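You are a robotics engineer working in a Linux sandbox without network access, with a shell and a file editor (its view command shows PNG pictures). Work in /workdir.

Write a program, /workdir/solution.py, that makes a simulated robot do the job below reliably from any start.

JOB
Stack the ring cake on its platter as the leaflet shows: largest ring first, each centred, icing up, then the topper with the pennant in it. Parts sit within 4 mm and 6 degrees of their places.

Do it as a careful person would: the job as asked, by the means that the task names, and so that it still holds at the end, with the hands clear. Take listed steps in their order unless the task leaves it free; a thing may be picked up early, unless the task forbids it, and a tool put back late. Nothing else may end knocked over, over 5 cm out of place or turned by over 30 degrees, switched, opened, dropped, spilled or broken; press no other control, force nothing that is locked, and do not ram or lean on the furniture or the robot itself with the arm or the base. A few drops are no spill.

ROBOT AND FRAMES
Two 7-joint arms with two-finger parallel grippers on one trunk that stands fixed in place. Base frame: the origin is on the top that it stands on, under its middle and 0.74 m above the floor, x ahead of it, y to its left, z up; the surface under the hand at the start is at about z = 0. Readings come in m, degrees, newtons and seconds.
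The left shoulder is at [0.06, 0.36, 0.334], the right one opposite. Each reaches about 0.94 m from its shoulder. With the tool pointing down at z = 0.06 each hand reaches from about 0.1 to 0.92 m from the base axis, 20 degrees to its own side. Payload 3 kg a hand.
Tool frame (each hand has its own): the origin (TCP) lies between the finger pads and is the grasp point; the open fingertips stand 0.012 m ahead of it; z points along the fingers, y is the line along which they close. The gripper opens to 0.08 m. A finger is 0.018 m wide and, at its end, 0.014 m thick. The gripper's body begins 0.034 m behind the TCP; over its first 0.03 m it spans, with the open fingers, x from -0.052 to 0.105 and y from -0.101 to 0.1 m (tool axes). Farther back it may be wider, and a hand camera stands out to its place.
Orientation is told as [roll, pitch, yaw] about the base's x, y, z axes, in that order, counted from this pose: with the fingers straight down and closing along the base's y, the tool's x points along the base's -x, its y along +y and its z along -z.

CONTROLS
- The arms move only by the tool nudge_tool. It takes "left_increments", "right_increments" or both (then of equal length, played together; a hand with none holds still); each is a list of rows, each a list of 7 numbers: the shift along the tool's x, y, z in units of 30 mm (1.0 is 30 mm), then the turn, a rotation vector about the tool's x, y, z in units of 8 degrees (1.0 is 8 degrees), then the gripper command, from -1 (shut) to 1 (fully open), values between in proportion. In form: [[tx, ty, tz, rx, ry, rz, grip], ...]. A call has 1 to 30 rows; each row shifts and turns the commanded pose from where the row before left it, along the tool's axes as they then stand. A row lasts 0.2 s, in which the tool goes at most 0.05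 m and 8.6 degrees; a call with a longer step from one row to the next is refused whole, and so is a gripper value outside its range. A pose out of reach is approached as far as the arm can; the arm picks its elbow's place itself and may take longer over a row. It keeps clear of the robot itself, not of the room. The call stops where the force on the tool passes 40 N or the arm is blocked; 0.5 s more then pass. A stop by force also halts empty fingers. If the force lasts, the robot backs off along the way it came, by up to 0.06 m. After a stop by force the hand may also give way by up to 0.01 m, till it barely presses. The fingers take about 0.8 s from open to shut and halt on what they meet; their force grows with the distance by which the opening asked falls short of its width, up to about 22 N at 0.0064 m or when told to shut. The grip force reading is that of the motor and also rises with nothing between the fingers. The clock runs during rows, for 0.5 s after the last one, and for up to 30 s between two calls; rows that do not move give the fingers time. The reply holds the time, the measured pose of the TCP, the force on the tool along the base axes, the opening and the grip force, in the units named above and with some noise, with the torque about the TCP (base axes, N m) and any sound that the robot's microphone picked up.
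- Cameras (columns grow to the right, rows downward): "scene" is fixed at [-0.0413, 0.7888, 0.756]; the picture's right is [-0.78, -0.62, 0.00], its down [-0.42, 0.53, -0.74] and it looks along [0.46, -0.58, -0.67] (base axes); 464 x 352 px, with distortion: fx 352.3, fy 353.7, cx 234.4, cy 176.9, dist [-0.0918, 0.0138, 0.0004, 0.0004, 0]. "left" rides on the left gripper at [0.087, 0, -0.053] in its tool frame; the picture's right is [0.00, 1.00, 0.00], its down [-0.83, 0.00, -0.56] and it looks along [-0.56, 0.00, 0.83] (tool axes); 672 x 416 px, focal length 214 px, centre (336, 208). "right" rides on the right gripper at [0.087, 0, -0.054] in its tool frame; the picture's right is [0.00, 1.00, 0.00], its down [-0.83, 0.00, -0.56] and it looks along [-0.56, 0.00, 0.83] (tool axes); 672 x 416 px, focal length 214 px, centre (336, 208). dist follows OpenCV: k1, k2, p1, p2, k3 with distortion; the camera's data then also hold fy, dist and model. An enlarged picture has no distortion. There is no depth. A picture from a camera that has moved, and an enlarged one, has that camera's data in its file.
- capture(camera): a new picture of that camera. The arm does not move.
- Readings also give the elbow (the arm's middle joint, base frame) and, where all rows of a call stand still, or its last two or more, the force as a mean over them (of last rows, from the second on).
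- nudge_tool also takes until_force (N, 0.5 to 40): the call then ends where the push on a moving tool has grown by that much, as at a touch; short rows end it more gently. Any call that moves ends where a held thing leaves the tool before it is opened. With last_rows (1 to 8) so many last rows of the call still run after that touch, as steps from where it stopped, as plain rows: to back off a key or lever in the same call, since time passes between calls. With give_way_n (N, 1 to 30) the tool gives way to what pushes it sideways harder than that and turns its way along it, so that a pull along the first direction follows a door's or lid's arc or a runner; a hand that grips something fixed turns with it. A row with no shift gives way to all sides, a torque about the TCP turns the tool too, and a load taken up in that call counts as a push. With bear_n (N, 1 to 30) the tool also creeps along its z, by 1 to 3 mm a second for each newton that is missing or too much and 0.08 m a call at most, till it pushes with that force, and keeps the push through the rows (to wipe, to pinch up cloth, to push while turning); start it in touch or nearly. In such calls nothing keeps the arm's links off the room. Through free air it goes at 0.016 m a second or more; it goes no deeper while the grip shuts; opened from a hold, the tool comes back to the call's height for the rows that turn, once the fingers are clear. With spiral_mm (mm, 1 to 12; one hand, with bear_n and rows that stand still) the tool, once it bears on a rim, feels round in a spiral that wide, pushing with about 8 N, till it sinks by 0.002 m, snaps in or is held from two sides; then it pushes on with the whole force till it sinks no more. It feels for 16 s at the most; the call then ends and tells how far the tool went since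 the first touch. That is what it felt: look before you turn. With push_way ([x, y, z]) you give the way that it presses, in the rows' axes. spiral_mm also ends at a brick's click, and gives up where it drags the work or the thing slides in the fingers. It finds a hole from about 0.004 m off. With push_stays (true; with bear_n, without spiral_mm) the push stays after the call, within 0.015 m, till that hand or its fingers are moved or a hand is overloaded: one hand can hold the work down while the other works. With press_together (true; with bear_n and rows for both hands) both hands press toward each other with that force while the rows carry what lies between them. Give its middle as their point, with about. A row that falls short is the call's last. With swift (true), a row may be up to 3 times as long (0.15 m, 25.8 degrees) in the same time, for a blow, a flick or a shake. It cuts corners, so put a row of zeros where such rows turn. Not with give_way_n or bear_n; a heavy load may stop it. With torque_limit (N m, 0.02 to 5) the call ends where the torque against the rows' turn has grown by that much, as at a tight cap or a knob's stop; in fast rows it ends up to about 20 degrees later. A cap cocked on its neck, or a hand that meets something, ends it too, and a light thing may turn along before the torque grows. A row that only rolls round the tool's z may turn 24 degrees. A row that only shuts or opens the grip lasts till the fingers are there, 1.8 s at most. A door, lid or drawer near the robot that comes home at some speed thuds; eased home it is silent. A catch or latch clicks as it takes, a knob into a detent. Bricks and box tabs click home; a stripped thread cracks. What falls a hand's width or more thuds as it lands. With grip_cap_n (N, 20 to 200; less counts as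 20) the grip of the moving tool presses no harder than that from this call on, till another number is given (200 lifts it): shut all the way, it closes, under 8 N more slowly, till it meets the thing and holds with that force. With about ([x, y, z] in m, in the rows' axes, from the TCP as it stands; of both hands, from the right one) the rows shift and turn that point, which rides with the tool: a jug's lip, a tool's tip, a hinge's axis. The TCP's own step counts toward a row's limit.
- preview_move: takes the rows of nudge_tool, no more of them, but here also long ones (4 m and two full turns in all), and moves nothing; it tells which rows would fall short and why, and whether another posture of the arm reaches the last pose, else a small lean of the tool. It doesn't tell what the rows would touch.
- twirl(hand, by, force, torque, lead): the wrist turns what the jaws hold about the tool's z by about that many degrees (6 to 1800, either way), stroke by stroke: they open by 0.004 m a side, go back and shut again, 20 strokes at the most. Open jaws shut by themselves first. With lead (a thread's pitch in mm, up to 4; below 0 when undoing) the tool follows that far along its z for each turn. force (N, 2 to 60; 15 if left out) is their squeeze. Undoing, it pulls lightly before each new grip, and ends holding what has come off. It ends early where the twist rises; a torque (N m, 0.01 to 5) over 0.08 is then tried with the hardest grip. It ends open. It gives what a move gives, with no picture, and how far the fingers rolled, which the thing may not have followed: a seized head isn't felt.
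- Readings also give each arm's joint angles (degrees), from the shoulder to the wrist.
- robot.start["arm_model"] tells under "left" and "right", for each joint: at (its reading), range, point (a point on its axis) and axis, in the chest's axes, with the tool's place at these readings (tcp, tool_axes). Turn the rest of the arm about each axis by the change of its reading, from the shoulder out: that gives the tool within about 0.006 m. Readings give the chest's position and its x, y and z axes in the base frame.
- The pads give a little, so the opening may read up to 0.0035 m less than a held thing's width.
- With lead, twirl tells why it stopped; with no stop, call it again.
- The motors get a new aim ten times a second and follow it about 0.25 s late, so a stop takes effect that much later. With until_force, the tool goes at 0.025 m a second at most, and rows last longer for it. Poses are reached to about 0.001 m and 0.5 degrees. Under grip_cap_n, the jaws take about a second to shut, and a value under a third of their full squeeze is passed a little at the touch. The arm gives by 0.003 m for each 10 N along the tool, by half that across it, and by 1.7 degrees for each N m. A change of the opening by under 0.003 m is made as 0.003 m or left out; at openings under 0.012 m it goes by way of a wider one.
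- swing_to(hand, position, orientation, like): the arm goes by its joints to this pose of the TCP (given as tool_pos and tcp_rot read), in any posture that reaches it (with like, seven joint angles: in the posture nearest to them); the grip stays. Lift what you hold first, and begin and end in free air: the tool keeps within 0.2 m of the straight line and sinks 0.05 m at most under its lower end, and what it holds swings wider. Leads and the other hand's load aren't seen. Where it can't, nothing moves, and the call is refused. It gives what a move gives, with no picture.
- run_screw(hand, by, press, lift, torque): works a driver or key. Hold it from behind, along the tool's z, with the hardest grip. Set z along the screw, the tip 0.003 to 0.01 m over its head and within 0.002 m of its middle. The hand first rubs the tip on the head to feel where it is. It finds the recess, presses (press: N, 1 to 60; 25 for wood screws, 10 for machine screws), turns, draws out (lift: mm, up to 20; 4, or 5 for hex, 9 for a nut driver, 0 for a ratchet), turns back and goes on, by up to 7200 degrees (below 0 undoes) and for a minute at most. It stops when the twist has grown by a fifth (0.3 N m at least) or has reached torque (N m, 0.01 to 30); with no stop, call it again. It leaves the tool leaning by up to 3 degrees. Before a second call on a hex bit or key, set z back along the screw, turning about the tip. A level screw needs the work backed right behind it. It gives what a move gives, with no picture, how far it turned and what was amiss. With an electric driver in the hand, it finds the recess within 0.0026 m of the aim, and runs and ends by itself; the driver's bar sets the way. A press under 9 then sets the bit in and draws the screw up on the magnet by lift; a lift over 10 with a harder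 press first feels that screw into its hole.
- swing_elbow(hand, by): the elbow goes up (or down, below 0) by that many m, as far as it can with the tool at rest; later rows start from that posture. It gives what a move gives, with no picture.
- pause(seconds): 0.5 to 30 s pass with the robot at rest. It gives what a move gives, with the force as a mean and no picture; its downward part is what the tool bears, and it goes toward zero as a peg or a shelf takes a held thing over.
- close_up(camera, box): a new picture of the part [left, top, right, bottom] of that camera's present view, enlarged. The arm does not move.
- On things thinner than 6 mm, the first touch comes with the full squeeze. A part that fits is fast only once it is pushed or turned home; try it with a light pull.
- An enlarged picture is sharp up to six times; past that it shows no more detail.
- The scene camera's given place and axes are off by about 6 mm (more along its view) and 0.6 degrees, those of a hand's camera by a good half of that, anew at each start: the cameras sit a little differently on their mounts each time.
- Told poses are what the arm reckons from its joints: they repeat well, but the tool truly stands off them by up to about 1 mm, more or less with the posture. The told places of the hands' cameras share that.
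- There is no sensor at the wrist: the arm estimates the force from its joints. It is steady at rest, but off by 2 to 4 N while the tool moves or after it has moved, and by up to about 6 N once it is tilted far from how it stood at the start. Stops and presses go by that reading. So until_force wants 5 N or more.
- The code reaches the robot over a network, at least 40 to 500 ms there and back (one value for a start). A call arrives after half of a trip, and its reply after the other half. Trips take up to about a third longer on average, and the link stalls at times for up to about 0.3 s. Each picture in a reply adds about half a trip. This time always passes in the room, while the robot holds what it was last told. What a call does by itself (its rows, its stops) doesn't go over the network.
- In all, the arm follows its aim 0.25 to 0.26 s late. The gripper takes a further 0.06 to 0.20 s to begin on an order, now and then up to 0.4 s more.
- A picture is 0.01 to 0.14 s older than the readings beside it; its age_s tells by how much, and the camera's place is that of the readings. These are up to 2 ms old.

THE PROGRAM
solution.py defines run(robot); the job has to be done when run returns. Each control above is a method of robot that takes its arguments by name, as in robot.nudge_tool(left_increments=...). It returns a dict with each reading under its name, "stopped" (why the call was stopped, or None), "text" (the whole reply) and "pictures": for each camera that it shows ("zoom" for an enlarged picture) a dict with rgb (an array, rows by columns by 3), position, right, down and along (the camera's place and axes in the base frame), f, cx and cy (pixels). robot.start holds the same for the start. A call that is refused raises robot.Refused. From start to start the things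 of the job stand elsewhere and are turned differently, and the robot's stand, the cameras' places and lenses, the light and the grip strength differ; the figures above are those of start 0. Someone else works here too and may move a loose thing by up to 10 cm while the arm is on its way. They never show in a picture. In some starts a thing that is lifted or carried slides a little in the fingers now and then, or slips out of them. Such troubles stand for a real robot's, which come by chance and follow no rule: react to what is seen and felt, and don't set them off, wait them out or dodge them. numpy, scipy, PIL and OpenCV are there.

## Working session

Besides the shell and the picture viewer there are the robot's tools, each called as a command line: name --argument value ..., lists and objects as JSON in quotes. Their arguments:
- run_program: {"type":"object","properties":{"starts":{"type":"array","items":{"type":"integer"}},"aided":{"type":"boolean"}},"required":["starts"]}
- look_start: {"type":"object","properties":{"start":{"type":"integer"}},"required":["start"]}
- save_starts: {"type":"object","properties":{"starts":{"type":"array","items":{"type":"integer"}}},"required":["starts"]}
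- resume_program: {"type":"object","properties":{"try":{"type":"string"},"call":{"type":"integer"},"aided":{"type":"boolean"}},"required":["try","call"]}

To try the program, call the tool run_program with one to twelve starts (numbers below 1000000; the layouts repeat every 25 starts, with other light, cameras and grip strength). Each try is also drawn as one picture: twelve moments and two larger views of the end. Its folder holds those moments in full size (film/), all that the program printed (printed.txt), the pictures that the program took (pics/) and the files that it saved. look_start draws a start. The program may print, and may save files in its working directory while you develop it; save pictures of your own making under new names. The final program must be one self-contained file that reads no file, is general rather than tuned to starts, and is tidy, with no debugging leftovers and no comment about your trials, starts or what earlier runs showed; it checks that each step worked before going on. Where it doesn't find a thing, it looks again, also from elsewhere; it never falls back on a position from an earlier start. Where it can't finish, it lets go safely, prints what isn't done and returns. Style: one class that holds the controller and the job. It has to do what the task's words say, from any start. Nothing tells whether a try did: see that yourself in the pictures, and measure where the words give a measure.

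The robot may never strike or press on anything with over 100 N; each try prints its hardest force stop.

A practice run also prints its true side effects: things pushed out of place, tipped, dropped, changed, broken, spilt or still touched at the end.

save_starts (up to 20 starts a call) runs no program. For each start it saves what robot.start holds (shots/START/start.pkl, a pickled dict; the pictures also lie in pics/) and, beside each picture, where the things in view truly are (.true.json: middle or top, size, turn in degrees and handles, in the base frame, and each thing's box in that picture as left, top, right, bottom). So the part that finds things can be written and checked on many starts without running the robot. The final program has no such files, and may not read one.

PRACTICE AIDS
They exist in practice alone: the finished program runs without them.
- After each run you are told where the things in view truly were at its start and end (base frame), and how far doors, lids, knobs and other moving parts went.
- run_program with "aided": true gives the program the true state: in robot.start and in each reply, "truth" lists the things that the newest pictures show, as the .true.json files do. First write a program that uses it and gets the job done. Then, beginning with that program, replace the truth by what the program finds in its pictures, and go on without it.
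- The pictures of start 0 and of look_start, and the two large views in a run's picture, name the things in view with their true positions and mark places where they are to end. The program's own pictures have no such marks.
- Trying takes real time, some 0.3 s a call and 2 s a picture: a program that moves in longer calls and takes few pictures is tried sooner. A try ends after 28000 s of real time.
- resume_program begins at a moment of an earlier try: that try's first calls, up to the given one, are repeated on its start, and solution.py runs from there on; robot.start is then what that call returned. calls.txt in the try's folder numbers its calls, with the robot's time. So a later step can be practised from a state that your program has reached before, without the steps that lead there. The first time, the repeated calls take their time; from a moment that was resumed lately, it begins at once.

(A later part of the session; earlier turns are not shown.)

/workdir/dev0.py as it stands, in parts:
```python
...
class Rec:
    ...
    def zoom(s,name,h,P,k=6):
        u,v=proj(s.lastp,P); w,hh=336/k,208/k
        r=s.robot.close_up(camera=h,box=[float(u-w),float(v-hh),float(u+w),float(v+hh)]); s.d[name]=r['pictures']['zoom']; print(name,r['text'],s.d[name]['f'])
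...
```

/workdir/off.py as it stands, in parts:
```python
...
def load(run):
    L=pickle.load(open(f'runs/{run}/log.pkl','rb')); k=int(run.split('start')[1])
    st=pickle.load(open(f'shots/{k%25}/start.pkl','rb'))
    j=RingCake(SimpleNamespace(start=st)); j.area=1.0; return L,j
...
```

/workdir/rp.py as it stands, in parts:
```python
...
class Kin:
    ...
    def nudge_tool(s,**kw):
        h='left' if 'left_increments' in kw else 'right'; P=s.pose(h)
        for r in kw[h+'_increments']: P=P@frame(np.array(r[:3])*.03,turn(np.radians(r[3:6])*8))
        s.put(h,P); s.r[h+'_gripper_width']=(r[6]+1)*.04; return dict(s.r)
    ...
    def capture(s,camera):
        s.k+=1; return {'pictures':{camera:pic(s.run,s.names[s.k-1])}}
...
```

View /workdir/v279.png

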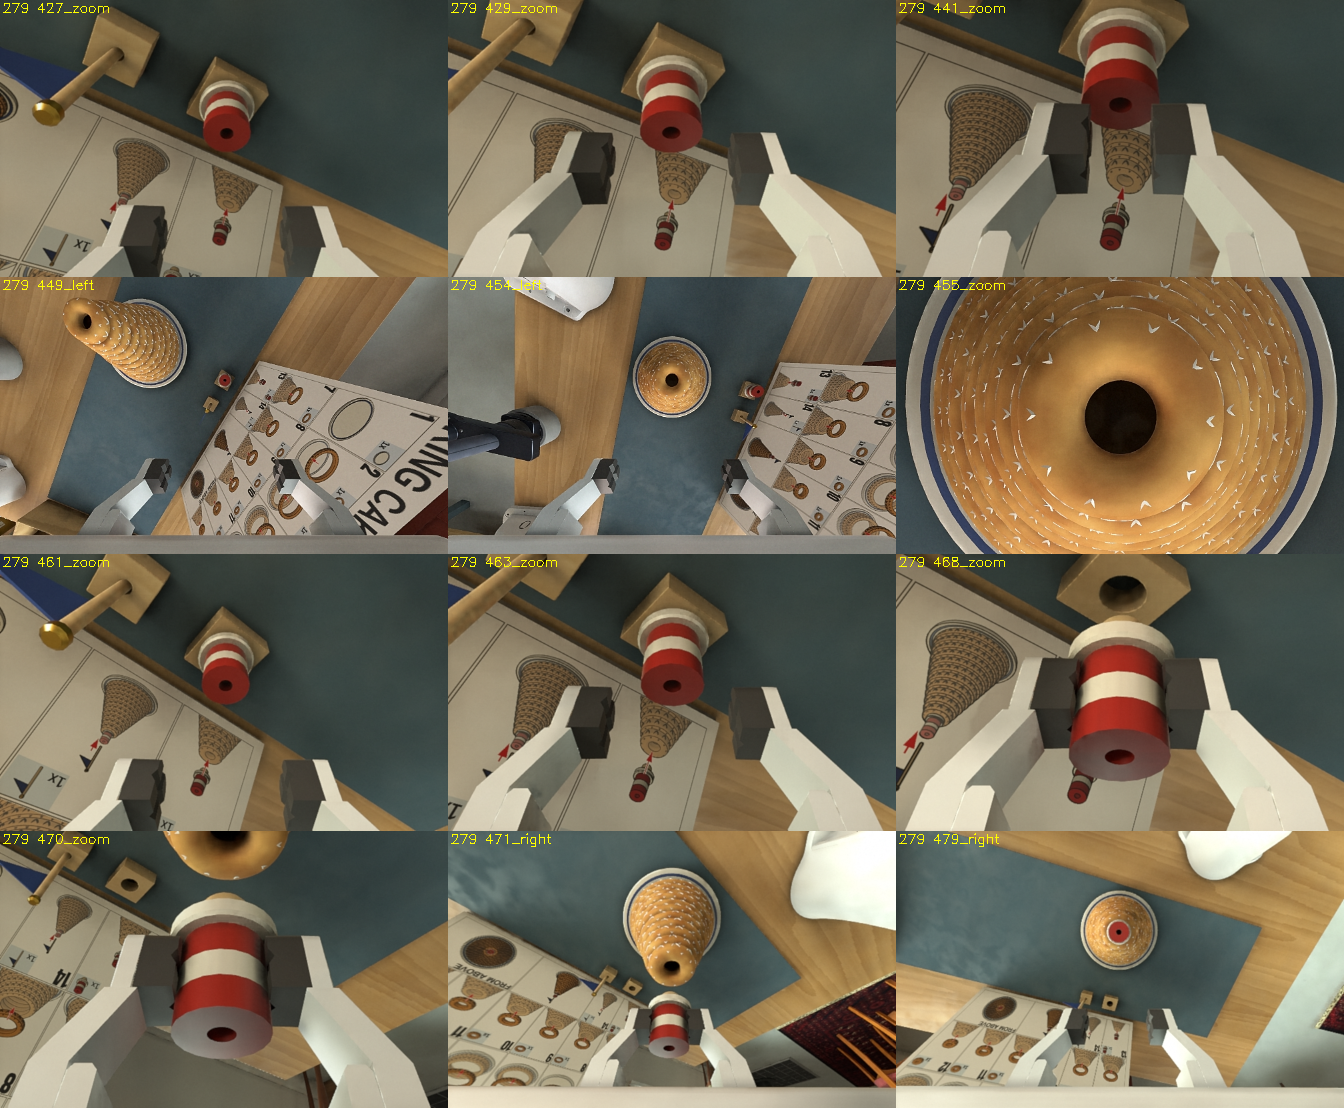

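View /workdir/v278.png

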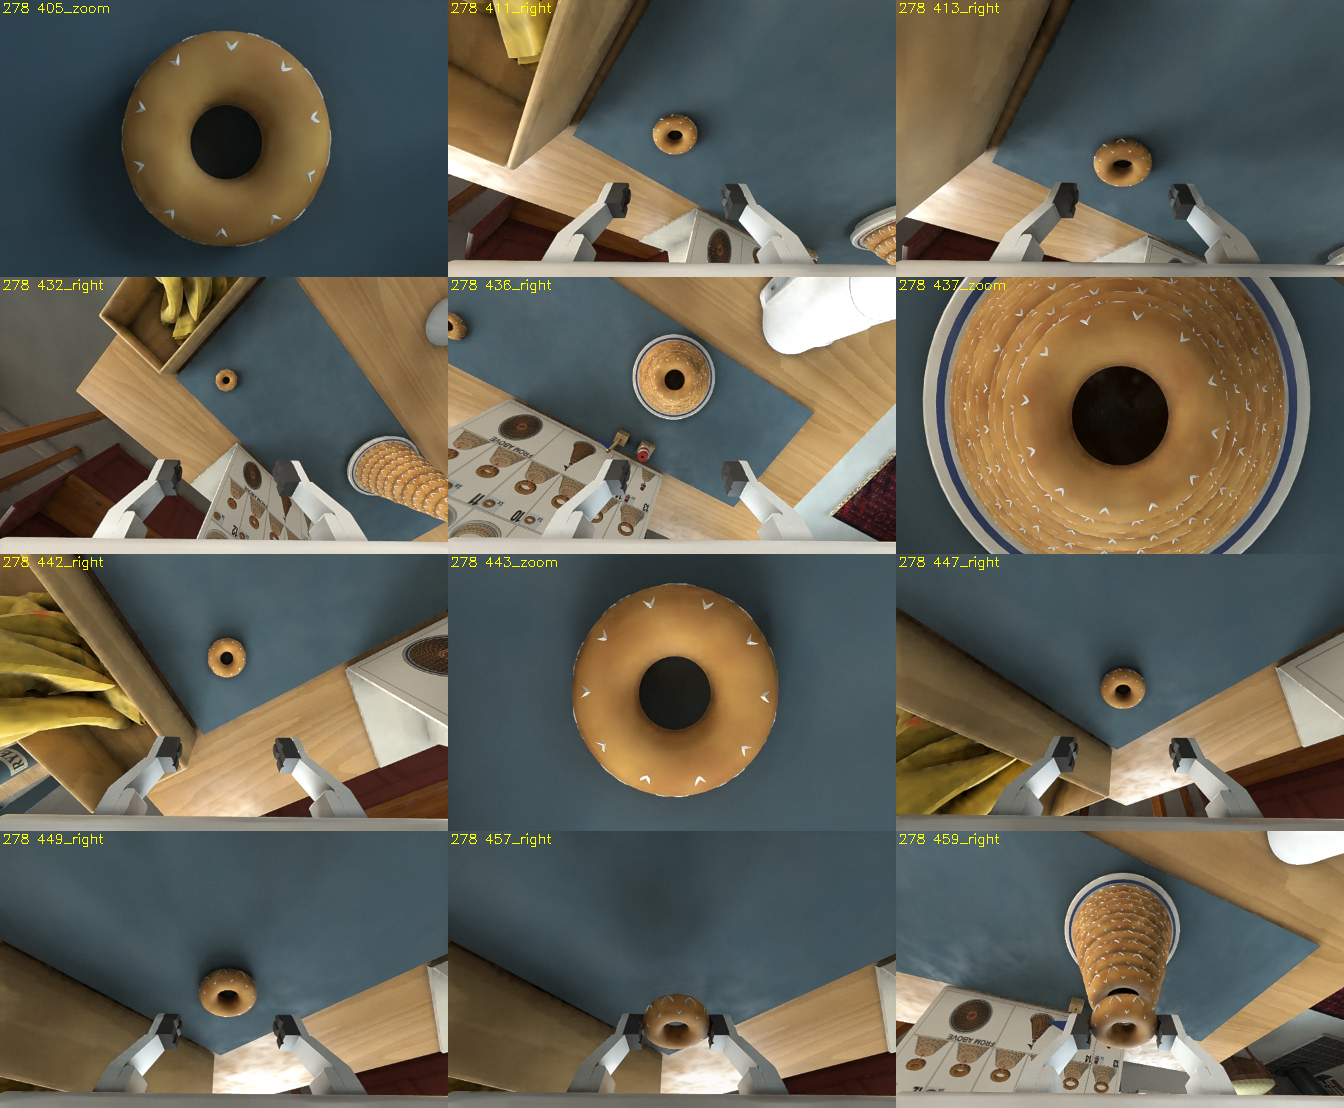

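```bash
cd /workdir && cat stub_resume.py; echo ----; cat stub.sh; echo ----; cat st2.sh; echo ----; sed -n 355,400p runs/077_start278/calls.txt | tr '\n' ';'; echo; cat runs/075_start262/printed.txt | head -40; echo; cat runs/076_start262/printed.txt | head -60; grep -n -A22 "def grip_plan" solution.py
```

```text
import sys; sys.path.insert(0,'/workdir')
import dev
def run(robot): dev.run(robot,{},[('031_start21',327,'pennant'),('031_start20',310,'topper'),('031_start19',403,'pennant'),('031_start15',406,'pennant'),('031_start16',222,70)])
----
cat > /workdir/solution.py <<F
import sys; sys.path.insert(0,"/workdir")
import dev
def run(robot):
    dev.Dev.at=$1
    dev.run(robot,{'pennant':1},[('060_start236',459,'pennant'),('060_start234',421,'pennant')])
F
----
printf 'import sys; sys.path.insert(0,"/workdir")\nimport dev2\ndef run(robot): dev2.run(robot,%s)\n' "$1" > /workdir/solution.py
----
355 588.5 s nudge_tool;356 591.6 s swing_to;357 594.5 s nudge_tool;358 594.9 s capture;359 595.6 s close_up;360 598.1 s nudge_tool;361 602.9 s swing_to;362 604.0 s nudge_tool;363 607.1 s swing_to;364 609.2 s nudge_tool;365 609.6 s capture;366 611.3 s nudge_tool;367 611.7 s capture;368 613.0 s nudge_tool;369 615.7 s nudge_tool;370 617.3 s nudge_tool;371 619.1 s nudge_tool;372 620.2 s nudge_tool;373 622.0 s nudge_tool;374 623.7 s nudge_tool;375 625.0 s nudge_tool;376 626.4 s nudge_tool;377 627.7 s nudge_tool;378 629.0 s nudge_tool;379 630.3 s nudge_tool;380 632.2 s nudge_tool;381 633.9 s nudge_tool;382 636.0 s nudge_tool;383 637.7 s swing_to;384 639.1 s nudge_tool;385 639.5 s capture;386 641.1 s nudge_tool;387 643.9 s swing_to;388 645.4 s nudge_tool;389 645.8 s capture;390 646.5 s close_up;391 648.0 s nudge_tool;392 650.9 s swing_to;393 653.1 s nudge_tool;394 653.6 s capture;395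 654.2 s close_up;396 656.8 s nudge_tool;397 658.5 s swing_to;398 660.6 s nudge_tool;399 661.0 s capture;400 662.9 s nudge_tool;
{'right_tool_pos': [0.4401, -0.2058, 0.0185], 'right_tcp_rot': [-0.1, 0.2, 40.2], 'right_wrist_force': [-0.2, 0.2, 1.7], 'right_torque': [0.19, -0.21, 0.11], 'right_gripper_width': 0.0682, 'right_gripper_force': 0.1, 'right_joint angles': [15.7, 22.0, 3.8, 150.9, -12.2, 7.5, -8.8], 'right_elbow': [0.246, -0.302, 0.5961], "right joints allow a turn about the tool's z of": [180.0, -240.0]}
0.045 0.0458 1.5 None [-0.3, 0.0, 1.6] 514.3
0.0458 0.0478 1.4 None [-0.1, 0.3, 1.6] 516.0
0.0458 0.0401 9.0 stopped in row 2 (right hand): the held thing left the tool; the commanded pose is now the measured one [-0.3, 0.2, 1.7] 516.9
0.0458 0.0409 12.4 None [-0.3, 0.2, 1.4] 518.5
0.0458 0.047 3.1 None [-0.1, 0.4, 1.5] 520.0
0.047 0.0478 1.6 None [-0.2, 0.0, 1.5] 521.6
0.047 0.0472 1.3 stopped in row 1 (right hand): the held thing left the tool; the commanded pose is now the measured one [-0.2, 0.1, 1.8] 522.2
0.047 0.0479 3.2 None [-0.1, 0.3, 1.8] 523.2
0.047 0.0479 3.2 None [0.0, 0.0, 1.6] 524.2
0.047 0.0478 3.4 None [0.0, 0.1, 1.7] 525.3
[]

A 18.2/0.0 | -4.2/1.2 | -4.4/1.9! -4.6/2.5
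A 18.4/0.0 | -4.2/2.3 | -4.3/1.6 -4.3/1.8
A 17.7/0.1 | -4.5/2.4 | -4.6/1.8 -4.6/1.1
A 18.3/0.0 | -4.2/2.8! | -4.5/1.2 -4.5/1.1
A 18.4/0.1 | -4.2/1.5 | -4.2/2.2 -4.3/1.1
A 18.0/0.0 | -4.4/1.4 | -4.2/1.8 -4.4/1.4
B 17.4/0.0 | 2.6/0.1 -4.8/1.6 | -4.5/2.3 -4.3/3.4
B 17.7/0.1 | 2.7/0.0 -4.4/2.4 | -3.7/3.5 -3.8/3.9
B 18.2/0.1 | 3.0/0.1 -3.8/2.9 | -3.8/2.3 -3.7/3.3
B 18.3/0.1 | 3.3/0.1 -3.3/3.4 | -3.3/3.2 -3.3/3.0
B 17.7/0.1 | 2.7/0.1 -4.2/2.9 | -3.6/3.9 -3.7/4.5
B 17.9/0.0 | 2.9/0.0 -3.6/3.7 | -3.9/2.8 -3.4/4.6
C 18.2/0.1 | 1.2/0.1 -1.8/0.4 -4.4/3.6 | -4.2/3.7 -4.5/3.2
C 18.0/0.1 | 1.0/0.0 -1.8/0.8 -4.4/3.1 | -4.2/3.8 -4.2/4.4
C 18.0/0.1 | 2.0/0.2 -1.8/0.7 -4.4/2.7 | -3.9/4.8 -3.8/4.6
C 17.6/0.1 | 1.6/0.1 -1.4/0.1 -4.2/3.3 | -3.4/4.9 -4.0/3.8
C 18.4/0.1 | 1.4/0.0 -1.6/0.2 -4.2/3.0 | -4.0/3.4 -3.7/4.5
C 18.2/0.0 | 1.2/0.2 -1.8/0.4 -4.2/3.4 | -3.9/4.7 -4.2/4.0
D 18.3/0.0 | -2.8/4.9 | -2.8/4.8 -2.8/4.6
D 18.2/0.1 | -3.4/3.9 | -3.4/3.3 -3.4/3.2
D 17.6/0.0 | -4.2/3.5 | -3.4/5.1 -3.8/4.2
D 17.6/0.1 | -3.8/3.8 | -3.6/4.9 -3.9/3.7
D 18.4/0.0 | -2.8/5.4 | -3.1/3.7 -4.2/2.9
D 18.4/0.1 | -3.1/3.9 | -2.7/4.4 -3.0/4.3
E 18.3/0.1 | -1.8/0.0 -3.4/4.6 | -3.8/4.0 -3.4/4.7
E 18.4/0.0 | -1.6/0.1 -3.2/4.8 | -3.7/4.2 -3.4/4.6
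E 18.2/0.1 | -1.8/0.0 -4.2/3.5 | -4.2/3.6 -4.0/3.6
E 18.2/0.1 | -1.8/0.1 -4.2/3.7 | -4.3/3.7 -4.3/3.7
E 17.7/0.1 | -1.3/0.1 -3.4/4.0 | -3.4/5.3 -3.3/4.9
E 17.7/0.1 | -1.3/0.0 -3.4/4.9 | -3.8/3.8 -3.9/3.6
864:    def grip_plan(self, name):
865-        """Returns the opening to arrive with, the opening that holds, and the fingers' offset from the axis."""
866-        if name == "topper":
867-            return 0.042, 0.017, 0.0
868-        if name == "pennant":
869-            return 0.024, 0.0, 0.0
870-        if name in SMALL_RINGS:
871-            return min(0.08, name / 1000 + 0.018), name / 1000 - 0.005, 0.0
872-        hole = name / 2000 - RING_WALL
873-        reach = min(np.sqrt(hole ** 2 - FINGER_HALF ** 2), 0.0507)
874-        touch = 2 * (reach - FINGER_THICK)
875-        return touch - 0.013, touch + 0.0024, 1.05 * (np.sqrt(hole ** 2 - reach ** 2) - FINGER_HALF)
876-
877-    def grasp(self, name, yaw, pitch):
878-        """The pose of the hand in the frame of the thing that it holds."""
879-        rotation, lean = facing(yaw, pitch), np.radians(pitch)
880-        if name in RINGS:
881-            back = TIP_AHEAD + (FINGER_HALF * np.sin(lean) - 0.0065) / np.cos(lean)
882-            return frame(0.008 * UP - back * rotation[:, 2] + self.grip_plan(name)[2] * facing(yaw)[:, 0], rotation)
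883-        if abs(pitch) < 45:
884-            return frame((0.02 if name == "topper" else 0.071) * UP, rotation)
885-        height, back = (0.02, 0.006) if name == "topper" else (0.044, 0.01 + FINGER_HALF * np.cos(lean))
886-        return frame(height * UP - back * rotation[:, 2], rotation)
```

```bash
cd /workdir && cat > solution.py <<'EOF'
def run(robot):
    hand, hold = "right", 0.045
    print(robot.start["right_tool_pos"], robot.start["right_gripper_width"])
    asked = hold
    for _ in range(10):
        r = robot.nudge_tool(right_increments=[[0.0] * 6 + [asked / 0.04 - 1]] * 2)
        w, f = r["right_gripper_width"], r["right_gripper_force"]
        print(asked, w, f, r["stopped"], r["time"])
        if abs(w - hold) < 0.0022 and f > 0.6 and not r["stopped"]:
            asked = w
    robot.nudge_tool(right_increments=[[0.0] * 6 + [0.068 / 0.04 - 1]] * 2)
    robot.nudge_tool(right_increments=[[0, 0, -0.5, 0, 0, 0, 0.068 / 0.04 - 1]] * 4)
EOF
```

```text
(no output)
```

resume_program --try "077_start278" --call 369

```text
start 278: the program ran to its end; ended at 634 s after 12 calls; force stops 0; side effects: none; picture: runs/078_start278/film.png
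truly, at the start (base frame, m): almond cake ring middle [0.44, -0.255, 0.012], turned -90.0 degrees; almond cake ring middle [0.445, -0.075, 0.012], turned -90.0 degrees; almond cake ring middle [0.45, 0.445, 0.012], turned -90.0 degrees; almond cake ring middle [0.285, 0.005, 0.012], turned -90.0 degrees; almond cake ring middle [0.31, 0.385, 0.012], turned -90.0 degrees; almond cake ring middle [0.295, -0.14, 0.012], turned -90.0 degrees; almond cake ring middle [0.273, -0.269, 0.012], turned -35.0 degrees; almond cake ring middle [0.47, 0.07, 0.012], turned -90.0 degrees; almond cake ring middle [0.465, 0.31, 0.012], turned -90.0 degrees; almond cake ring middle [0.33, 0.498, 0.012], turned -90.0 degrees; almond cake ring middle [0.44, -0.255, 0.012], turned -90.0 degrees; striped cake topper middle [0.485, 0.225, 0.029], turned -90.0 degrees; cake pennant middle [0.485, 0.14, 0.046], turned -90.0 degrees; ring cake leaflet middle [0.63, 0.095, 0.133], turned -90.0 degrees; cake platter middle [0.3, 0.2, 0.015], turned -90.0 degrees; pastry board middle [0.36, 0.095, 0.013], turned -90.0 degrees
truly, at the end (base frame, m): almond cake ring middle [0.299, 0.2, 0.032], turned -30.0 degrees; almond cake ring middle [0.3, 0.2, 0.045], turned -45.0 degrees; almond cake ring middle [0.3, 0.2, 0.058], turned -120.0 degrees; almond cake ring middle [0.299, 0.2, 0.071], turned -76.0 degrees; almond cake ring middle [0.301, 0.2, 0.084], turned -120.0 degrees; almond cake ring middle [0.299, 0.199, 0.097], turned -74.0 degrees; almond cake ring middle [0.3, 0.201, 0.11], turned 1.0 degrees; almond cake ring middle [0.3, 0.2, 0.123], turned -75.0 degrees; almond cake ring middle [0.3, 0.2, 0.136], turned -121.0 degrees; almond cake ring middle [0.3, 0.2, 0.149], turned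 -137.0 degrees; almond cake ring middle [0.44, -0.255, 0.012], turned -94.0 degrees; striped cake topper middle [0.485, 0.225, 0.029], turned -90.0 degrees; cake pennant middle [0.485, 0.14, 0.046], turned -90.0 degrees; yellow t-shirt middle [0.356, -0.425, 0.045], its own corners (two of the hem, then the upper outer ends) [[0.354, -0.488, 0.007], [0.351, -0.436, 0.006], [0.452, -0.369, 0.006], [0.273, -0.474, 0.006]], the middle of its top edge [0.38, -0.372, 0.021], 16% lying open; washing trug middle [0.36, -0.427, 0.035], turned -90.0 degrees; pastry board middle [0.36, 0.095, 0.013], turned -90.0 degrees
[0.4395, -0.2549, 0.0186] 0.0674
0.045 0.0396 9.5 stopped in row 2 (right hand): the held thing left the tool; the commanded pose is now the measured one 617.3
0.045 0.0451 0.0 None 619.1
0.045 0.0394 9.7 stopped in row 2 (right hand): the held thing left the tool; the commanded pose is now the measured one 620.2
0.045 0.0466 4.0 None 622.0
0.0466 0.0473 1.8 None 623.7
0.0466 0.0475 3.7 None 625.0
0.0466 0.0474 4.6 None 626.4
0.0466 0.0473 3.0 None 627.7
0.0466 0.0473 2.9 None 629.0
0.0466 0.0474 3.4 None 630.3
```

```bash
cd /workdir && cp job.py solution.py && cmp solution.py job_v11.py && echo restored
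```

```text
restored
```

```bash
cd /workdir && cat > solution.py <<'EOF'
def run(robot):
    def ask(w, n=2):
        r = robot.nudge_tool(right_increments=[[0.0] * 6 + [w / 0.04 - 1]] * n)
        print(w, r["right_gripper_width"], r["right_gripper_force"], r["stopped"], r["time"])
        return r
    r = ask(0.0, 10)
    print(r["text"])
    ask(0.0, 20)
    ask(0.068)
    ask(0.045); ask(0.045)
    ask(0.068)
    robot.nudge_tool(right_increments=[[0, 0, -0.5, 0, 0, 0, 0.068 / 0.04 - 1]] * 2)
    robot.capture(camera="right")
EOF
cat runs/076_start262/solution.py; cat runs/042_*/solution.py | head -60; cat runs/042_*/printed.txt | head -70 | cut -c1-220
```

```text
import numpy as np
def run(robot):
    def go(ws,n=1):
        r=robot.nudge_tool(right_increments=[[0.]*6+[(50+w)/40-1] for w in ws for _ in range(n)])
        return '%.1f/%.1f%s'%(r['right_gripper_width']*1000-50,r['right_gripper_force'],'!' if r['stopped'] else '')
    S={'A':[[-5,-5]],'B':[[3,3],[-5,-5]],'C':[[1.5,1.5],[-1.7,-1.7],[-5,-5]],'D':[[15,12,9,6,3,-1,-5,-5]],'E':[[-1.5,-1.5],[-5,-5]]}
    for name,calls in S.items():
        for k in range(6):
            print(name,go([18,18]),'|',*[go(c) for c in calls],'|',go([-5,-5]),go([-5,-5]))
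    go([18,18]); robot.nudge_tool(right_increments=[[0,0,-.5,0,0,0,.7]]*4)
def run(robot):
    def go(rows):
        r=robot.nudge_tool(left_increments=rows); return r
    def g(w): return [0.]*6+[w/.04-1]
    def show(tag,r): print(tag,r['time'],r['left_gripper_width'],r['left_gripper_force'],str(r['stopped'])[:40])
    for rep in range(2):
        for w in (.072,.068,.065,.0615,):
            show(w,go([g(w)]*2)); show('  p',robot.pause(seconds=.5))
        show('open',go([g(.08)]*2))
    for rep in range(3):
        show('direct',go([g(.063)]*2)); show('  p',robot.pause(seconds=.5)); go([g(.08)]*2)
    for rep in range(3):
        go([g(.072)]*2); show('staged',go([g(.063)]*2)); show('  p',robot.pause(seconds=.5)); go([g(.08)]*2)
    for rep in range(3):
        show('ramp',go([g(w) for w in (.076,.072,.069,.066,.063,.063)])); show('  p',robot.pause(seconds=.5)); go([g(.08)]*2)
    go([[0,0,-1,0,0,0,1]]*3)
0.072 370.9 0.0722 0.0 None
  p 372.1 0.0722 0.1 None
0.068 373.5 0.0671 1.2 stopped in row 2 (left hand): the held t
  p 374.7 0.0675 1.3 None
0.065 376.0 0.0593 8.4 stopped in row 2 (left hand): the held t
  p 377.2 0.0655 1.5 None
0.0615 378.5 0.0566 9.3 stopped in row 2 (left hand): the held t
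  p 379.7 0.0581 13.4 None
open 381.1 0.0796 0.1 None
0.072 382.4 0.0714 0.0 None
  p 383.7 0.0714 0.1 None
0.068 384.9 0.0679 1.2 None
  p 386.1 0.0679 0.9 None
0.065 387.4 0.0636 2.2 stopped in row 2 (left hand): the held t
  p 388.7 0.0632 1.0 None
0.0615 390.0 0.0566 9.4 stopped in row 2 (left hand): the held t
  p 391.3 0.0608 18.1 None
open 392.6 0.08 0.0 None
direct 394.3 0.0573 8.9 stopped in row 2 (left hand): the held t
  p 395.5 0.0608 15.3 None
direct 398.4 0.0636 1.8 None
  p 399.7 0.0632 1.5 None
direct 402.5 0.0577 8.8 stopped in row 2 (left hand): the held t
  p 403.8 0.0585 10.1 None
staged 407.9 0.0577 9.3 stopped in row 2 (left hand): the held t
  p 409.2 0.0632 2.7 None
staged 413.3 0.0612 3.9 stopped in row 2 (left hand): the held t
  p 414.6 0.0628 6.0 None
staged 418.8 0.0616 3.5 stopped in row 2 (left hand): the held t
  p 420.0 0.0612 2.3 None
ramp 423.4 0.0616 3.5 stopped in row 6 (left hand): the held t
  p 424.6 0.0651 8.5 None
ramp 428.2 0.0577 8.5 stopped in row 6 (left hand): the held t
  p 429.4 0.0601 13.2 None
ramp 432.8 0.0616 3.1 stopped in row 6 (left hand): the held t
  p 434.0 0.0644 6.2 None
```

resume_program --try "077_start278" --call 369

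```text
start 278: the program ran to its end; ended at 633 s after 8 calls; force stops 0; side effects: cake ring broken; picture: runs/079_start278/film.png
truly, at the start (base frame, m): almond cake ring middle [0.44, -0.255, 0.012], turned -90.0 degrees; almond cake ring middle [0.445, -0.075, 0.012], turned -90.0 degrees; almond cake ring middle [0.45, 0.445, 0.012], turned -90.0 degrees; almond cake ring middle [0.285, 0.005, 0.012], turned -90.0 degrees; almond cake ring middle [0.31, 0.385, 0.012], turned -90.0 degrees; almond cake ring middle [0.295, -0.14, 0.012], turned -90.0 degrees; almond cake ring middle [0.273, -0.269, 0.012], turned -35.0 degrees; almond cake ring middle [0.47, 0.07, 0.012], turned -90.0 degrees; almond cake ring middle [0.465, 0.31, 0.012], turned -90.0 degrees; almond cake ring middle [0.33, 0.498, 0.012], turned -90.0 degrees; almond cake ring middle [0.44, -0.255, 0.012], turned -90.0 degrees; striped cake topper middle [0.485, 0.225, 0.029], turned -90.0 degrees; cake pennant middle [0.485, 0.14, 0.046], turned -90.0 degrees; ring cake leaflet middle [0.63, 0.095, 0.133], turned -90.0 degrees; cake platter middle [0.3, 0.2, 0.015], turned -90.0 degrees; pastry board middle [0.36, 0.095, 0.013], turned -90.0 degrees
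truly, at the end (base frame, m): almond cake ring middle [0.299, 0.2, 0.032], turned -30.0 degrees; almond cake ring middle [0.3, 0.2, 0.045], turned -45.0 degrees; almond cake ring middle [0.3, 0.2, 0.058], turned -120.0 degrees; almond cake ring middle [0.299, 0.2, 0.071], turned -76.0 degrees; almond cake ring middle [0.301, 0.2, 0.084], turned -120.0 degrees; almond cake ring middle [0.299, 0.199, 0.097], turned -74.0 degrees; almond cake ring middle [0.3, 0.201, 0.11], turned 1.0 degrees; almond cake ring middle [0.3, 0.2, 0.123], turned -75.0 degrees; almond cake ring middle [0.3, 0.2, 0.136], turned -121.0 degrees; almond cake ring middle [0.3, 0.2, 0.149], turned -137.0 degrees; almond cake ring middle [0.44, -0.255, 0.012], turned -94.0 degrees; striped cake topper middle [0.485, 0.225, 0.029], turned -90.0 degrees; washing trug middle [0.36, -0.427, 0.035], turned -90.0 degrees; pastry board middle [0.36, 0.095, 0.013], turned -90.0 degrees; ring cake leaflet middle [0.63, 0.095, 0.133], turned -90.0 degrees
0.0 0.0253 20.2 None 618.8
time: 618.8
left_tool_pos: [0.1902, 0.7097, 0.3544]
left_tcp_rot: [0.0, 0.0, 29.9]
left_wrist_force: [-1.3, -1.1, -1.4]
left_mean force: [-1.3, -1.0, -1.3]
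left_torque: [0.09, -0.09, 0.02]
left_gripper_width: 0.0784
left_gripper_force: 0.1
left_joint angles: [-67.8, -32.2, -1.6, 146.7, -1.0, 65.5, -38.8]
left_elbow: [0.0212, 0.27, 0.6452]
right_tool_pos: [0.4394, -0.255, 0.0185]
right_tcp_rot: [0.0, 0.2, 41.0]
right_wrist_force: [-0.9, 0.0, 1.0]
right_mean force: [-0.91, -0.03, 1.16]
right_torque: [0.02, -0.06, -0.04]
right_gripper_width: 0.0253
right_gripper_force: 20.2
right_joint angles: [6.4, 20.9, 5.0, 153.5, -18.0, 6.1, -12.0]
right_elbow: [0.248, -0.332, 0.6001]
right joints allow a turn about the tool's z of: [190.0, -230.0]
chest position: [0.0001, -0.0001, 0.334]
chest axes: [[1.0, 0.0, 0.0], [0.0, 1.0, 0.0], [0.0, 0.0, 1.0]]
0.0 0.0204 18.4 None 623.7
0.068 0.0679 0.1 None 625.4
0.045 0.0449 0.0 None 627.1
0.045 0.0449 0.0 None 628.4
0.068 0.0679 0.1 None 630.5
```

```bash
cd /workdir && cp job.py solution.py && cmp solution.py job_v11.py && echo restored
```

```text
restored
```

```bash
cd /workdir && cat > pinchcalls.py <<'EOF'
import sys,glob,json,numpy as np
for d in sorted(sum([glob.glob('runs/%s_start*'%r) for r in sys.argv[1:]],[])):
    C=[l.split() for l in open(d+'/calls.txt')]
    t=np.array([float(c[1]) for c in C]); m=[c[3] for c in C]
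    lat=np.median([t[i]-t[i-1] for i in range(1,len(C)) if m[i]=='capture'])
    out=[]
    for i in range(len(C)-8):
        if m[i:i+3]==['capture','nudge_tool','capture'] and all(x=='nudge_tool' for x in m[i+3:i+7]):
            j=i+3
            while j<len(C) and m[j]=='nudge_tool': j+=1
            out.append('%d(%d)'%(i+5,j-i-3))
    print(d[5:],'lat %.2f'%lat,' '.join(out))
EOF
python3 pinchcalls.py 074 077
```

```text
074_start258 lat 0.30 37(5) 45(4) 69(5) 77(4) 103(4) 110(4) 136(4) 143(4) 169(4) 176(4) 202(4) 209(4) 233(4) 240(4) 264(4) 271(4) 297(6) 306(4) 330(5) 338(4) 364(6) 373(4)
074_start259 lat 0.20 38(5) 46(4) 70(5) 78(4) 104(4) 111(4) 137(5) 145(4) 171(4) 178(4) 204(4) 211(4) 235(4) 242(4) 266(4) 273(4) 299(5) 307(4) 331(5) 339(4) 365(5) 373(4)
074_start260 lat 0.20 39(5) 47(4) 71(5) 79(4) 105(4) 112(4) 158(4) 165(4) 191(4) 198(4) 224(4) 231(4) 255(4) 262(4) 286(4) 293(4) 319(6) 328(4) 352(7) 362(4) 388(7) 398(4)
074_start261 lat 0.10 39(5) 47(4) 71(5) 79(4) 105(4) 112(4) 138(4) 145(4) 171(4) 178(4) 204(4) 211(4) 235(4) 242(4) 266(4) 273(4) 299(5) 307(4) 331(5) 339(4) 365(7) 375(4)
074_start262 lat 0.10 38(5) 46(4) 70(5) 78(4) 104(4) 111(4) 157(4) 164(4) 190(4) 197(4) 223(4) 230(4) 254(4) 261(4) 285(4) 292(4) 318(5) 326(4) 350(6) 359(4) 385(15) 419(5) 427(4)
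074_start263 lat 0.10 39(5) 47(4) 71(5) 79(4) 105(4) 112(4) 138(4) 145(4) 171(4) 178(4) 204(4) 211(4) 235(4) 242(4) 266(4) 273(4) 299(7) 309(4) 333(7) 343(4) 369(10) 382(4)
074_start264 lat 0.30 38(5) 46(4) 70(5) 78(4) 104(4) 111(4) 137(4) 144(4) 170(4) 177(4) 203(4) 210(4) 234(4) 241(4) 265(4) 272(4) 298(6) 307(4) 331(5) 339(4) 365(5) 373(4)
074_start265 lat 0.20 38(5) 46(4) 70(5) 78(4) 104(4) 111(4) 137(5) 145(4) 171(4) 178(4) 204(4) 211(4) 235(4) 242(4) 266(4) 273(4) 299(5) 307(4) 331(5) 339(4) 365(5) 373(4)
074_start266 lat 0.30 38(5) 46(4) 70(4) 77(4) 103(4) 110(4) 136(4) 143(4) 169(4) 176(4) 202(4) 209(4) 233(4) 240(4) 264(4) 271(4) 297(7) 307(4) 331(10) 344(4) 370(5) 378(4)
074_start267 lat 0.30 38(5) 46(4) 70(5) 78(4) 104(4) 111(4) 137(4) 144(4) 170(4) 177(4) 203(4) 210(4) 234(4) 241(4) 265(4) 272(4) 298(9) 310(4) 334(6) 343(4) 369(7) 379(4)
074_start268 lat 0.40 38(5) 46(4) 70(5) 78(4) 104(4) 111(4) 137(5) 145(4) 171(4) 178(4) 204(4) 211(4) 235(4) 242(4) 266(4) 273(4) 299(7) 309(4) 333(8) 344(4) 370(12) 385(4)
074_start269 lat 0.20 39(5) 47(4) 71(5) 79(4) 105(4) 112(4) 138(4) 145(4) 171(4) 178(4) 204(4) 211(4) 235(4) 242(4) 266(4) 273(4) 299(5) 307(4) 351(5) 359(4) 385(8) 396(4)
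077_start270 lat 0.30 37(5) 45(4) 69(5) 77(4) 103(4) 110(4) 136(4) 143(4) 169(4) 176(4) 202(4) 209(4) 233(4) 240(4) 264(4) 271(4) 297(5) 305(4) 329(6) 338(4) 364(5) 372(4)
077_start271 lat 0.20 39(5) 47(4) 71(5) 79(4) 105(4) 112(4) 138(4) 145(4) 171(4) 178(4) 204(4) 211(4) 235(4) 242(4) 266(4) 273(4) 299(6) 308(4) 332(5) 340(4) 366(5) 374(4)
077_start272 lat 0.10 37(5) 45(4) 69(5) 77(4) 103(4) 110(4) 156(4) 163(4) 189(4) 196(4) 222(4) 229(4) 253(4) 260(4) 284(4) 291(4) 317(10) 330(4) 354(7) 364(4) 390(7) 400(4)
077_start273 lat 0.10 37(5) 45(4) 69(5) 77(4) 103(4) 110(4) 136(5) 144(4) 170(4) 177(4) 223(4) 230(4) 254(4) 261(4) 285(4) 292(4) 318(6) 327(4) 351(6) 360(4) 386(5) 394(4)
077_start274 lat 0.20 38(5) 46(4) 70(4) 77(4) 103(4) 110(4) 136(4) 143(4) 169(4) 176(4) 202(4) 209(4) 233(4) 240(4) 264(4) 271(4) 297(8) 309(4) 333(7) 343(4) 369(5) 377(4)
077_start275 lat 0.10 39(5) 47(4) 71(5) 79(4) 105(4) 112(4) 138(4) 145(4) 171(4) 178(4) 204(4) 211(4) 235(4) 242(4) 266(4) 273(4) 299(8) 310(4) 334(9) 346(4) 372(7) 382(4)
077_start276 lat 0.10 39(5) 47(4) 71(5) 79(4) 105(4) 112(4) 138(4) 145(4) 171(4) 178(4) 204(4) 211(4) 235(4) 242(4) 266(4) 273(4) 299(5) 307(4) 331(5) 339(4) 365(5) 373(4)
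077_start277 lat 0.20 38(5) 46(4) 70(5) 78(4) 104(4) 111(4) 157(4) 164(4) 190(4) 197(4) 223(4) 230(4) 254(4) 261(4) 285(4) 292(4) 318(5) 326(4) 350(5) 358(4) 384(5) 392(4)
077_start278 lat 0.40 38(5) 46(4) 70(5) 78(4) 104(4) 111(4) 137(4) 144(4) 170(4) 177(4) 203(4) 210(4) 234(4) 241(4) 265(4) 272(4) 298(8) 309(4) 333(7) 343(4) 369(15) 403(7) 413(4)
077_start279 lat 0.10 37(5) 45(4) 69(4) 76(4) 102(4) 109(4) 135(4) 142(4) 168(4) 175(4) 201(4) 208(4) 232(4) 239(4) 263(4) 270(4) 296(7) 306(4) 330(6) 339(4) 365(5) 373(4)
077_start280 lat 0.10 39(5) 47(4) 71(5) 79(4) 105(4) 112(4) 138(5) 146(4) 172(4) 179(4) 205(4) 212(4) 236(4) 243(4) 267(4) 274(4) 300(6) 309(4) 333(5) 341(4) 367(6) 376(4)
077_start281 lat 0.40 38(5) 46(4) 70(5) 78(4) 104(4) 111(4) 137(4) 144(4) 170(4) 177(4) 223(4) 230(4) 254(4) 261(4) 285(4) 292(4) 318(8) 329(4) 353(6) 362(4) 388(6) 397(4)
```

```bash
cd /workdir && ls runs/079_start278/pics; python3 - <<'EOF'
import cv2,glob
f=sorted(glob.glob('runs/079_start278/pics/*right.png'))[-1]; im=cv2.imread(f); cv2.imwrite('m1.png',cv2.resize(im[180:380,236:436],None,fx=3,fy=3,interpolation=cv2.INTER_CUBIC))
EOF
```

```text
425_right.json
425_right.png
```

View /workdir/m1.png

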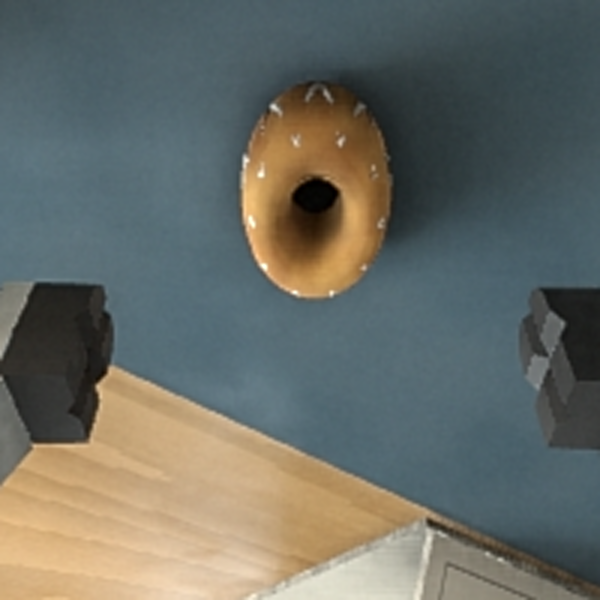

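```bash
cd /workdir && cat > oval.py <<'EOF'
import sys,glob,json,cv2,numpy as np
def oval(f):
    im=cv2.imread(f).astype('f4'); j=json.load(open(f[:-3]+'json'))
    g=cv2.GaussianBlur(np.log(im[...,2]+8),(0,0),1.2); h,w=g.shape
    c=g[h//2-8:h//2+8,w//2-8:w//2+8].mean()
    cx,cy=w/2,h/2
    for it in range(3):
        a=np.linspace(0,2*np.pi,180,endpoint=False); r=np.arange(20,170,.25)
        P=cv2.remap(g,(cx+np.outer(np.cos(a),r)).astype('f4'),(cy+np.outer(np.sin(a),r)).astype('f4'),cv2.INTER_LINEAR)
        D=P[:,8:]-P[:,:-8]; k0=D.mean(0).argmax(); lo=max(0,k0-60)
        rr=r[4:-4][lo+D[:,lo:k0+60].argmax(1)]
        A=np.c_[np.ones(180),np.cos(a),np.sin(a),np.cos(2*a),np.sin(2*a)]; wt=np.ones(180)
        for _ in range(8):
            x=np.linalg.lstsq(A*wt[:,None],rr*wt,rcond=None)[0]; e=rr-A@x; wt=1/np.sqrt(1+(e/.5)**2)
        cx+=x[1]; cy+=x[2]
    return x[0],2*np.hypot(x[3],x[4])/x[0]*100,np.median(abs(e))
if __name__=='__main__':
  for d in sorted(sum([glob.glob('runs/%s_start*'%r) for r in sys.argv[1:]],[])):
    out=[]
    for f in sorted(glob.glob(d+'/pics/*zoom.png')):
        j=json.load(open(f[:-3]+'json')); p=j['position']
        if j['along'][2]<-.995 and .31<p[2]<.37 and abs(p[0]-.3)<.03 and .15<p[1]<.3:
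            r,o,e=oval(f); out.append('z%.0f r%.0f %.1f%%(%.1f)'%(p[2]*1000,r,o,e))
    print(d[5:],' | '.join(out))
EOF
python3 oval.py 074 077; python3 -c "
from oval import *
for n in ('405','443'): print(n,oval('runs/077_start278/pics/%s_zoom.png'%n))"
```

```text
074_start258 
074_start259 
074_start260 
074_start261 
074_start262 
074_start263 
074_start264 
074_start265 
074_start266 
074_start267 
074_start268 
074_start269 
077_start270 
077_start271 
077_start272 
077_start273 
077_start274 
077_start275 
077_start276 
077_start277 
077_start278 
077_start279 
077_start280 
077_start281 
405 (np.float64(54.53050734503639), np.float64(3.652782112331401), np.float64(0.1372733746446677))
443 (np.float64(54.15016616163175), np.float64(2.6339799647883377), np.float64(0.1423290210100383))
```

```bash
cd /workdir && cat runs/077_start278/pics/437_zoom.json; echo; cat runs/077_start278/pics/436_right.json; echo;  cat runs/077_start278/pics/405_zoom.json; echo; python3 - <<'EOF'
import glob,json,re
s=open('oval.py').read()
s=s.replace("if j['along'][2]<-.995 and .31<p[2]<.37 and abs(p[0]-.3)<.03 and .15<p[1]<.3:","if j['along'][2]<-.97 and .32<p[2]<.37 and abs(p[0]-.3)<.01 and min(abs(p[1]-.2),abs(p[1]-.25))<.01:")
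open('oval.py','w').write(s)
EOF
python3 oval.py 074 077
```

```text
{"position": [0.301, 0.1999, 0.3422], "right": [-0.4968, 0.8679, 0.0043], "down": [0.8419, 0.4808, 0.245], "along": [0.2105, 0.1254, -0.9695], "f": 1008.7, "cx": 317.9, "cy": 459.8, "age_s": 0.029}
{"position": [0.3011, 0.1999, 0.3421], "right": [-0.4968, 0.8679, 0.0043], "down": [0.8419, 0.4808, 0.2449], "along": [0.2105, 0.1253, -0.9695], "f": 214.1, "cx": 336.0, "cy": 208.0, "age_s": 0.04}
{"position": [0.4387, -0.2559, 0.2051], "right": [0.4978, -0.8672, 0.0018], "down": [-0.8414, -0.4825, 0.2434], "along": [-0.2102, -0.1226, -0.97], "f": 1096.9, "cx": 335.7, "cy": 507.7, "age_s": 0.029}
074_start258 
074_start259 
074_start260 
074_start261 z355 r53 2.4%(0.1)
074_start262 
074_start263 
074_start264 
074_start265 
074_start266 
074_start267 
074_start268 
074_start269 z355 r55 3.7%(0.1)
077_start270 
077_start271 
077_start272 
077_start273 
077_start274 
077_start275 
077_start276 
077_start277 
077_start278 z343 r74 3.4%(0.1) | z343 r74 3.2%(0.1)
077_start279 z329 r88 2.8%(0.1) | z330 r88 2.8%(0.1)
077_start280 
077_start281 
```

```bash
cd /workdir && cat > oval.py <<'EOF'
import sys,glob,json,cv2,numpy as np
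def oval(f,z,size):
    im=cv2.imread(f).astype('f4'); j=json.load(open(f[:-3]+'json'))
    g=cv2.GaussianBlur(np.log(im[...,2]+8),(0,0),1.0); h,w=g.shape
    R=np.array([j['right'],j['down'],j['along']]); p=np.array(j['position'])
    ray=R.T@[(w/2-j['cx'])/j['f'],(h/2-j['cy'])/j['f'],1]; c=p+ray*(z-p[2])/ray[2]
    r0=size/2000-.0168
    for it in range(4):
        a=np.linspace(0,2*np.pi,180,endpoint=False); r=np.arange(r0-.004,r0+.004,.00004)
        X=c+np.stack([np.outer(np.cos(a),r),np.outer(np.sin(a),r),np.zeros((180,len(r)))],-1)
        Q=(X-p)@R.T
        P=cv2.remap(g,(j['cx']+j['f']*Q[...,0]/Q[...,2]).astype('f4'),(j['cy']+j['f']*Q[...,1]/Q[...,2]).astype('f4'),cv2.INTER_LINEAR)
        D=P[:,8:]-P[:,:-8]; rr=r[4:-4][D.argmax(1)]*1000
        A=np.c_[np.ones(180),np.cos(a),np.sin(a),np.cos(2*a),np.sin(2*a)]; wt=np.ones(180)
        for _ in range(10):
            x=np.linalg.lstsq(A*wt[:,None],rr*wt,rcond=None)[0]; e=rr-A@x; wt=1/np.sqrt(1+(e/.08)**2)
        c[:2]+=x[1:3]/1000
    return x[0],2*np.hypot(x[3],x[4])/x[0]*100,np.median(abs(e))
if __name__=='__main__':
  for d in sorted(sum([glob.glob('runs/%s_start*'%r) for r in sys.argv[1:]],[])):
    out=[]
    for f in sorted(glob.glob(d+'/pics/*zoom.png')):
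        j=json.load(open(f[:-3]+'json')); p=j['position']
        if j['along'][2]<-.95 and .322<p[2]<.362 and abs(p[0]-.3)<.01 and min(abs(p[1]-.2),abs(p[1]-.25))<.01:
            k=int(round((p[2]-.329)/.013)); size=70-10*k
            r,o,e=oval(f,.136+.013*k,size); out.append('%d: r%.1f %.1f%%(%.2f)'%(size,r,o,e))
    print(d[5:],' | '.join(out))
EOF
python3 oval.py 074 077; python3 -c "
from oval import *
for n in ('405','443'): print(n,oval('runs/077_start278/pics/%s_zoom.png'%n,.0115,50))"
```

```text
074_start258 70: r18.8 0.5%(0.03) | 70: r18.8 0.5%(0.02) | 60: r13.9 0.1%(0.02) | 60: r13.9 0.1%(0.02) | 50: r8.8 0.3%(0.02)
074_start259 70: r18.7 0.1%(0.02) | 70: r18.7 0.0%(0.02) | 60: r13.8 0.0%(0.01) | 60: r13.8 0.1%(0.01) | 50: r8.6 0.1%(0.02)
074_start260 70: r18.3 0.1%(0.01) | 70: r18.3 0.1%(0.03) | 60: r13.4 0.1%(0.03) | 60: r13.4 0.1%(0.02) | 50: r8.5 0.3%(0.02)
074_start261 70: r17.8 0.1%(0.02) | 70: r17.8 0.0%(0.02) | 60: r13.1 0.1%(0.03) | 60: r13.1 0.1%(0.02) | 50: r8.5 4.0%(0.02)
074_start262 70: r17.8 0.1%(0.03) | 70: r17.8 0.1%(0.02) | 60: r13.1 0.1%(0.02) | 60: r13.1 0.1%(0.02) | 60: r13.2 0.1%(0.01) | 50: r8.4 0.0%(0.02)
074_start263 70: r18.4 0.0%(0.03) | 70: r18.3 0.1%(0.02) | 60: r13.5 0.1%(0.02) | 60: r13.5 0.1%(0.02) | 50: r8.9 2.8%(0.02)
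074_start264 70: r18.2 0.1%(0.03) | 70: r18.2 0.0%(0.02) | 60: r13.4 0.0%(0.01) | 60: r13.4 0.0%(0.01) | 50: r8.6 0.1%(0.03)
074_start265 70: r18.1 0.1%(0.02) | 70: r18.1 0.0%(0.02) | 60: r13.3 0.2%(0.02) | 60: r13.3 0.2%(0.02) | 50: r8.5 0.1%(0.02)
074_start266 70: r18.4 0.2%(0.02) | 70: r18.4 0.2%(0.02) | 60: r13.5 0.2%(0.02) | 60: r13.5 0.2%(0.03) | 50: r8.5 0.6%(0.02)
074_start267 70: r18.0 0.1%(0.02) | 70: r18.0 0.1%(0.03) | 60: r13.2 0.1%(0.02) | 60: r13.2 0.0%(0.01) | 50: r8.5 3.6%(0.02)
074_start268 70: r18.6 0.1%(0.02) | 70: r18.6 0.0%(0.03) | 60: r13.5 1.7%(0.02) | 60: r13.5 1.7%(0.02) | 50: r8.6 4.1%(0.02)
074_start269 70: r19.1 0.2%(0.02) | 70: r19.1 0.1%(0.01) | 70: r19.1 0.2%(0.02) | 60: r14.0 0.1%(0.01) | 60: r14.0 0.1%(0.03) | 50: r8.7 0.1%(0.01)
077_start270 70: r18.5 0.1%(0.02) | 70: r18.5 0.1%(0.02) | 60: r13.6 0.1%(0.02) | 60: r13.6 0.1%(0.01) | 50: r8.7 0.2%(0.02)
077_start271 70: r17.8 0.2%(0.03) | 70: r17.8 0.2%(0.02) | 60: r13.1 0.2%(0.02) | 60: r13.1 0.2%(0.03) | 50: r9.1 0.3%(0.02)
077_start272 70: r20.3 0.1%(0.02) | 70: r20.2 0.1%(0.03) | 60: r14.9 0.1%(0.02) | 60: r14.9 0.1%(0.02) | 50: r8.3 3.2%(0.02)
077_start273 70: r18.3 0.2%(0.02) | 70: r18.3 0.1%(0.02) | 60: r13.4 0.0%(0.02) | 60: r13.4 0.1%(0.03) | 50: r8.6 0.2%(0.01)
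077_start274 70: r17.9 0.1%(0.02) | 70: r17.9 0.1%(0.02) | 60: r13.1 0.1%(0.02) | 60: r13.1 0.0%(0.01) | 50: r8.6 0.1%(0.02)
077_start275 70: r18.2 0.1%(0.03) | 70: r18.3 0.1%(0.02) | 60: r13.4 0.2%(0.02) | 60: r13.4 0.1%(0.01) | 50: r8.7 0.1%(0.02)
077_start276 70: r18.8 0.1%(0.02) | 70: r18.8 0.1%(0.02) | 60: r13.8 0.2%(0.02) | 60: r13.8 0.1%(0.02) | 50: r8.4 0.3%(0.02)
077_start277 70: r18.3 0.3%(0.02) | 70: r18.3 0.2%(0.03) | 60: r13.4 0.1%(0.02) | 60: r13.4 0.3%(0.02) | 50: r8.9 0.1%(0.02)
077_start278 70: r19.3 0.1%(0.02) | 70: r19.3 0.1%(0.02) | 60: r14.2 0.1%(0.02) | 60: r14.2 0.1%(0.02) | 60: r13.4 0.2%(0.02) | 50: r8.6 0.3%(0.02)
077_start279 70: r18.1 0.2%(0.02) | 70: r18.1 0.2%(0.02) | 60: r13.3 0.2%(0.02) | 60: r13.3 0.1%(0.01) | 50: r8.6 0.4%(0.02) | 50: r8.5 0.3%(0.02)
077_start280 70: r18.1 0.2%(0.02) | 70: r18.1 0.2%(0.02) | 60: r13.3 0.1%(0.02) | 60: r13.3 0.1%(0.02) | 50: r8.5 0.0%(0.03)
077_start281 70: r18.1 0.1%(0.03) | 70: r18.1 0.0%(0.03) | 60: r13.3 0.1%(0.01) | 60: r13.3 0.1%(0.03) | 50: r8.9 0.1%(0.01)
405 (np.float64(9.139975632507209), np.float64(0.25729601826912357), np.float64(0.02436811137090622))
443 (np.float64(8.630361943723937), np.float64(0.16179836736377168), np.float64(0.021185074503919488))
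```

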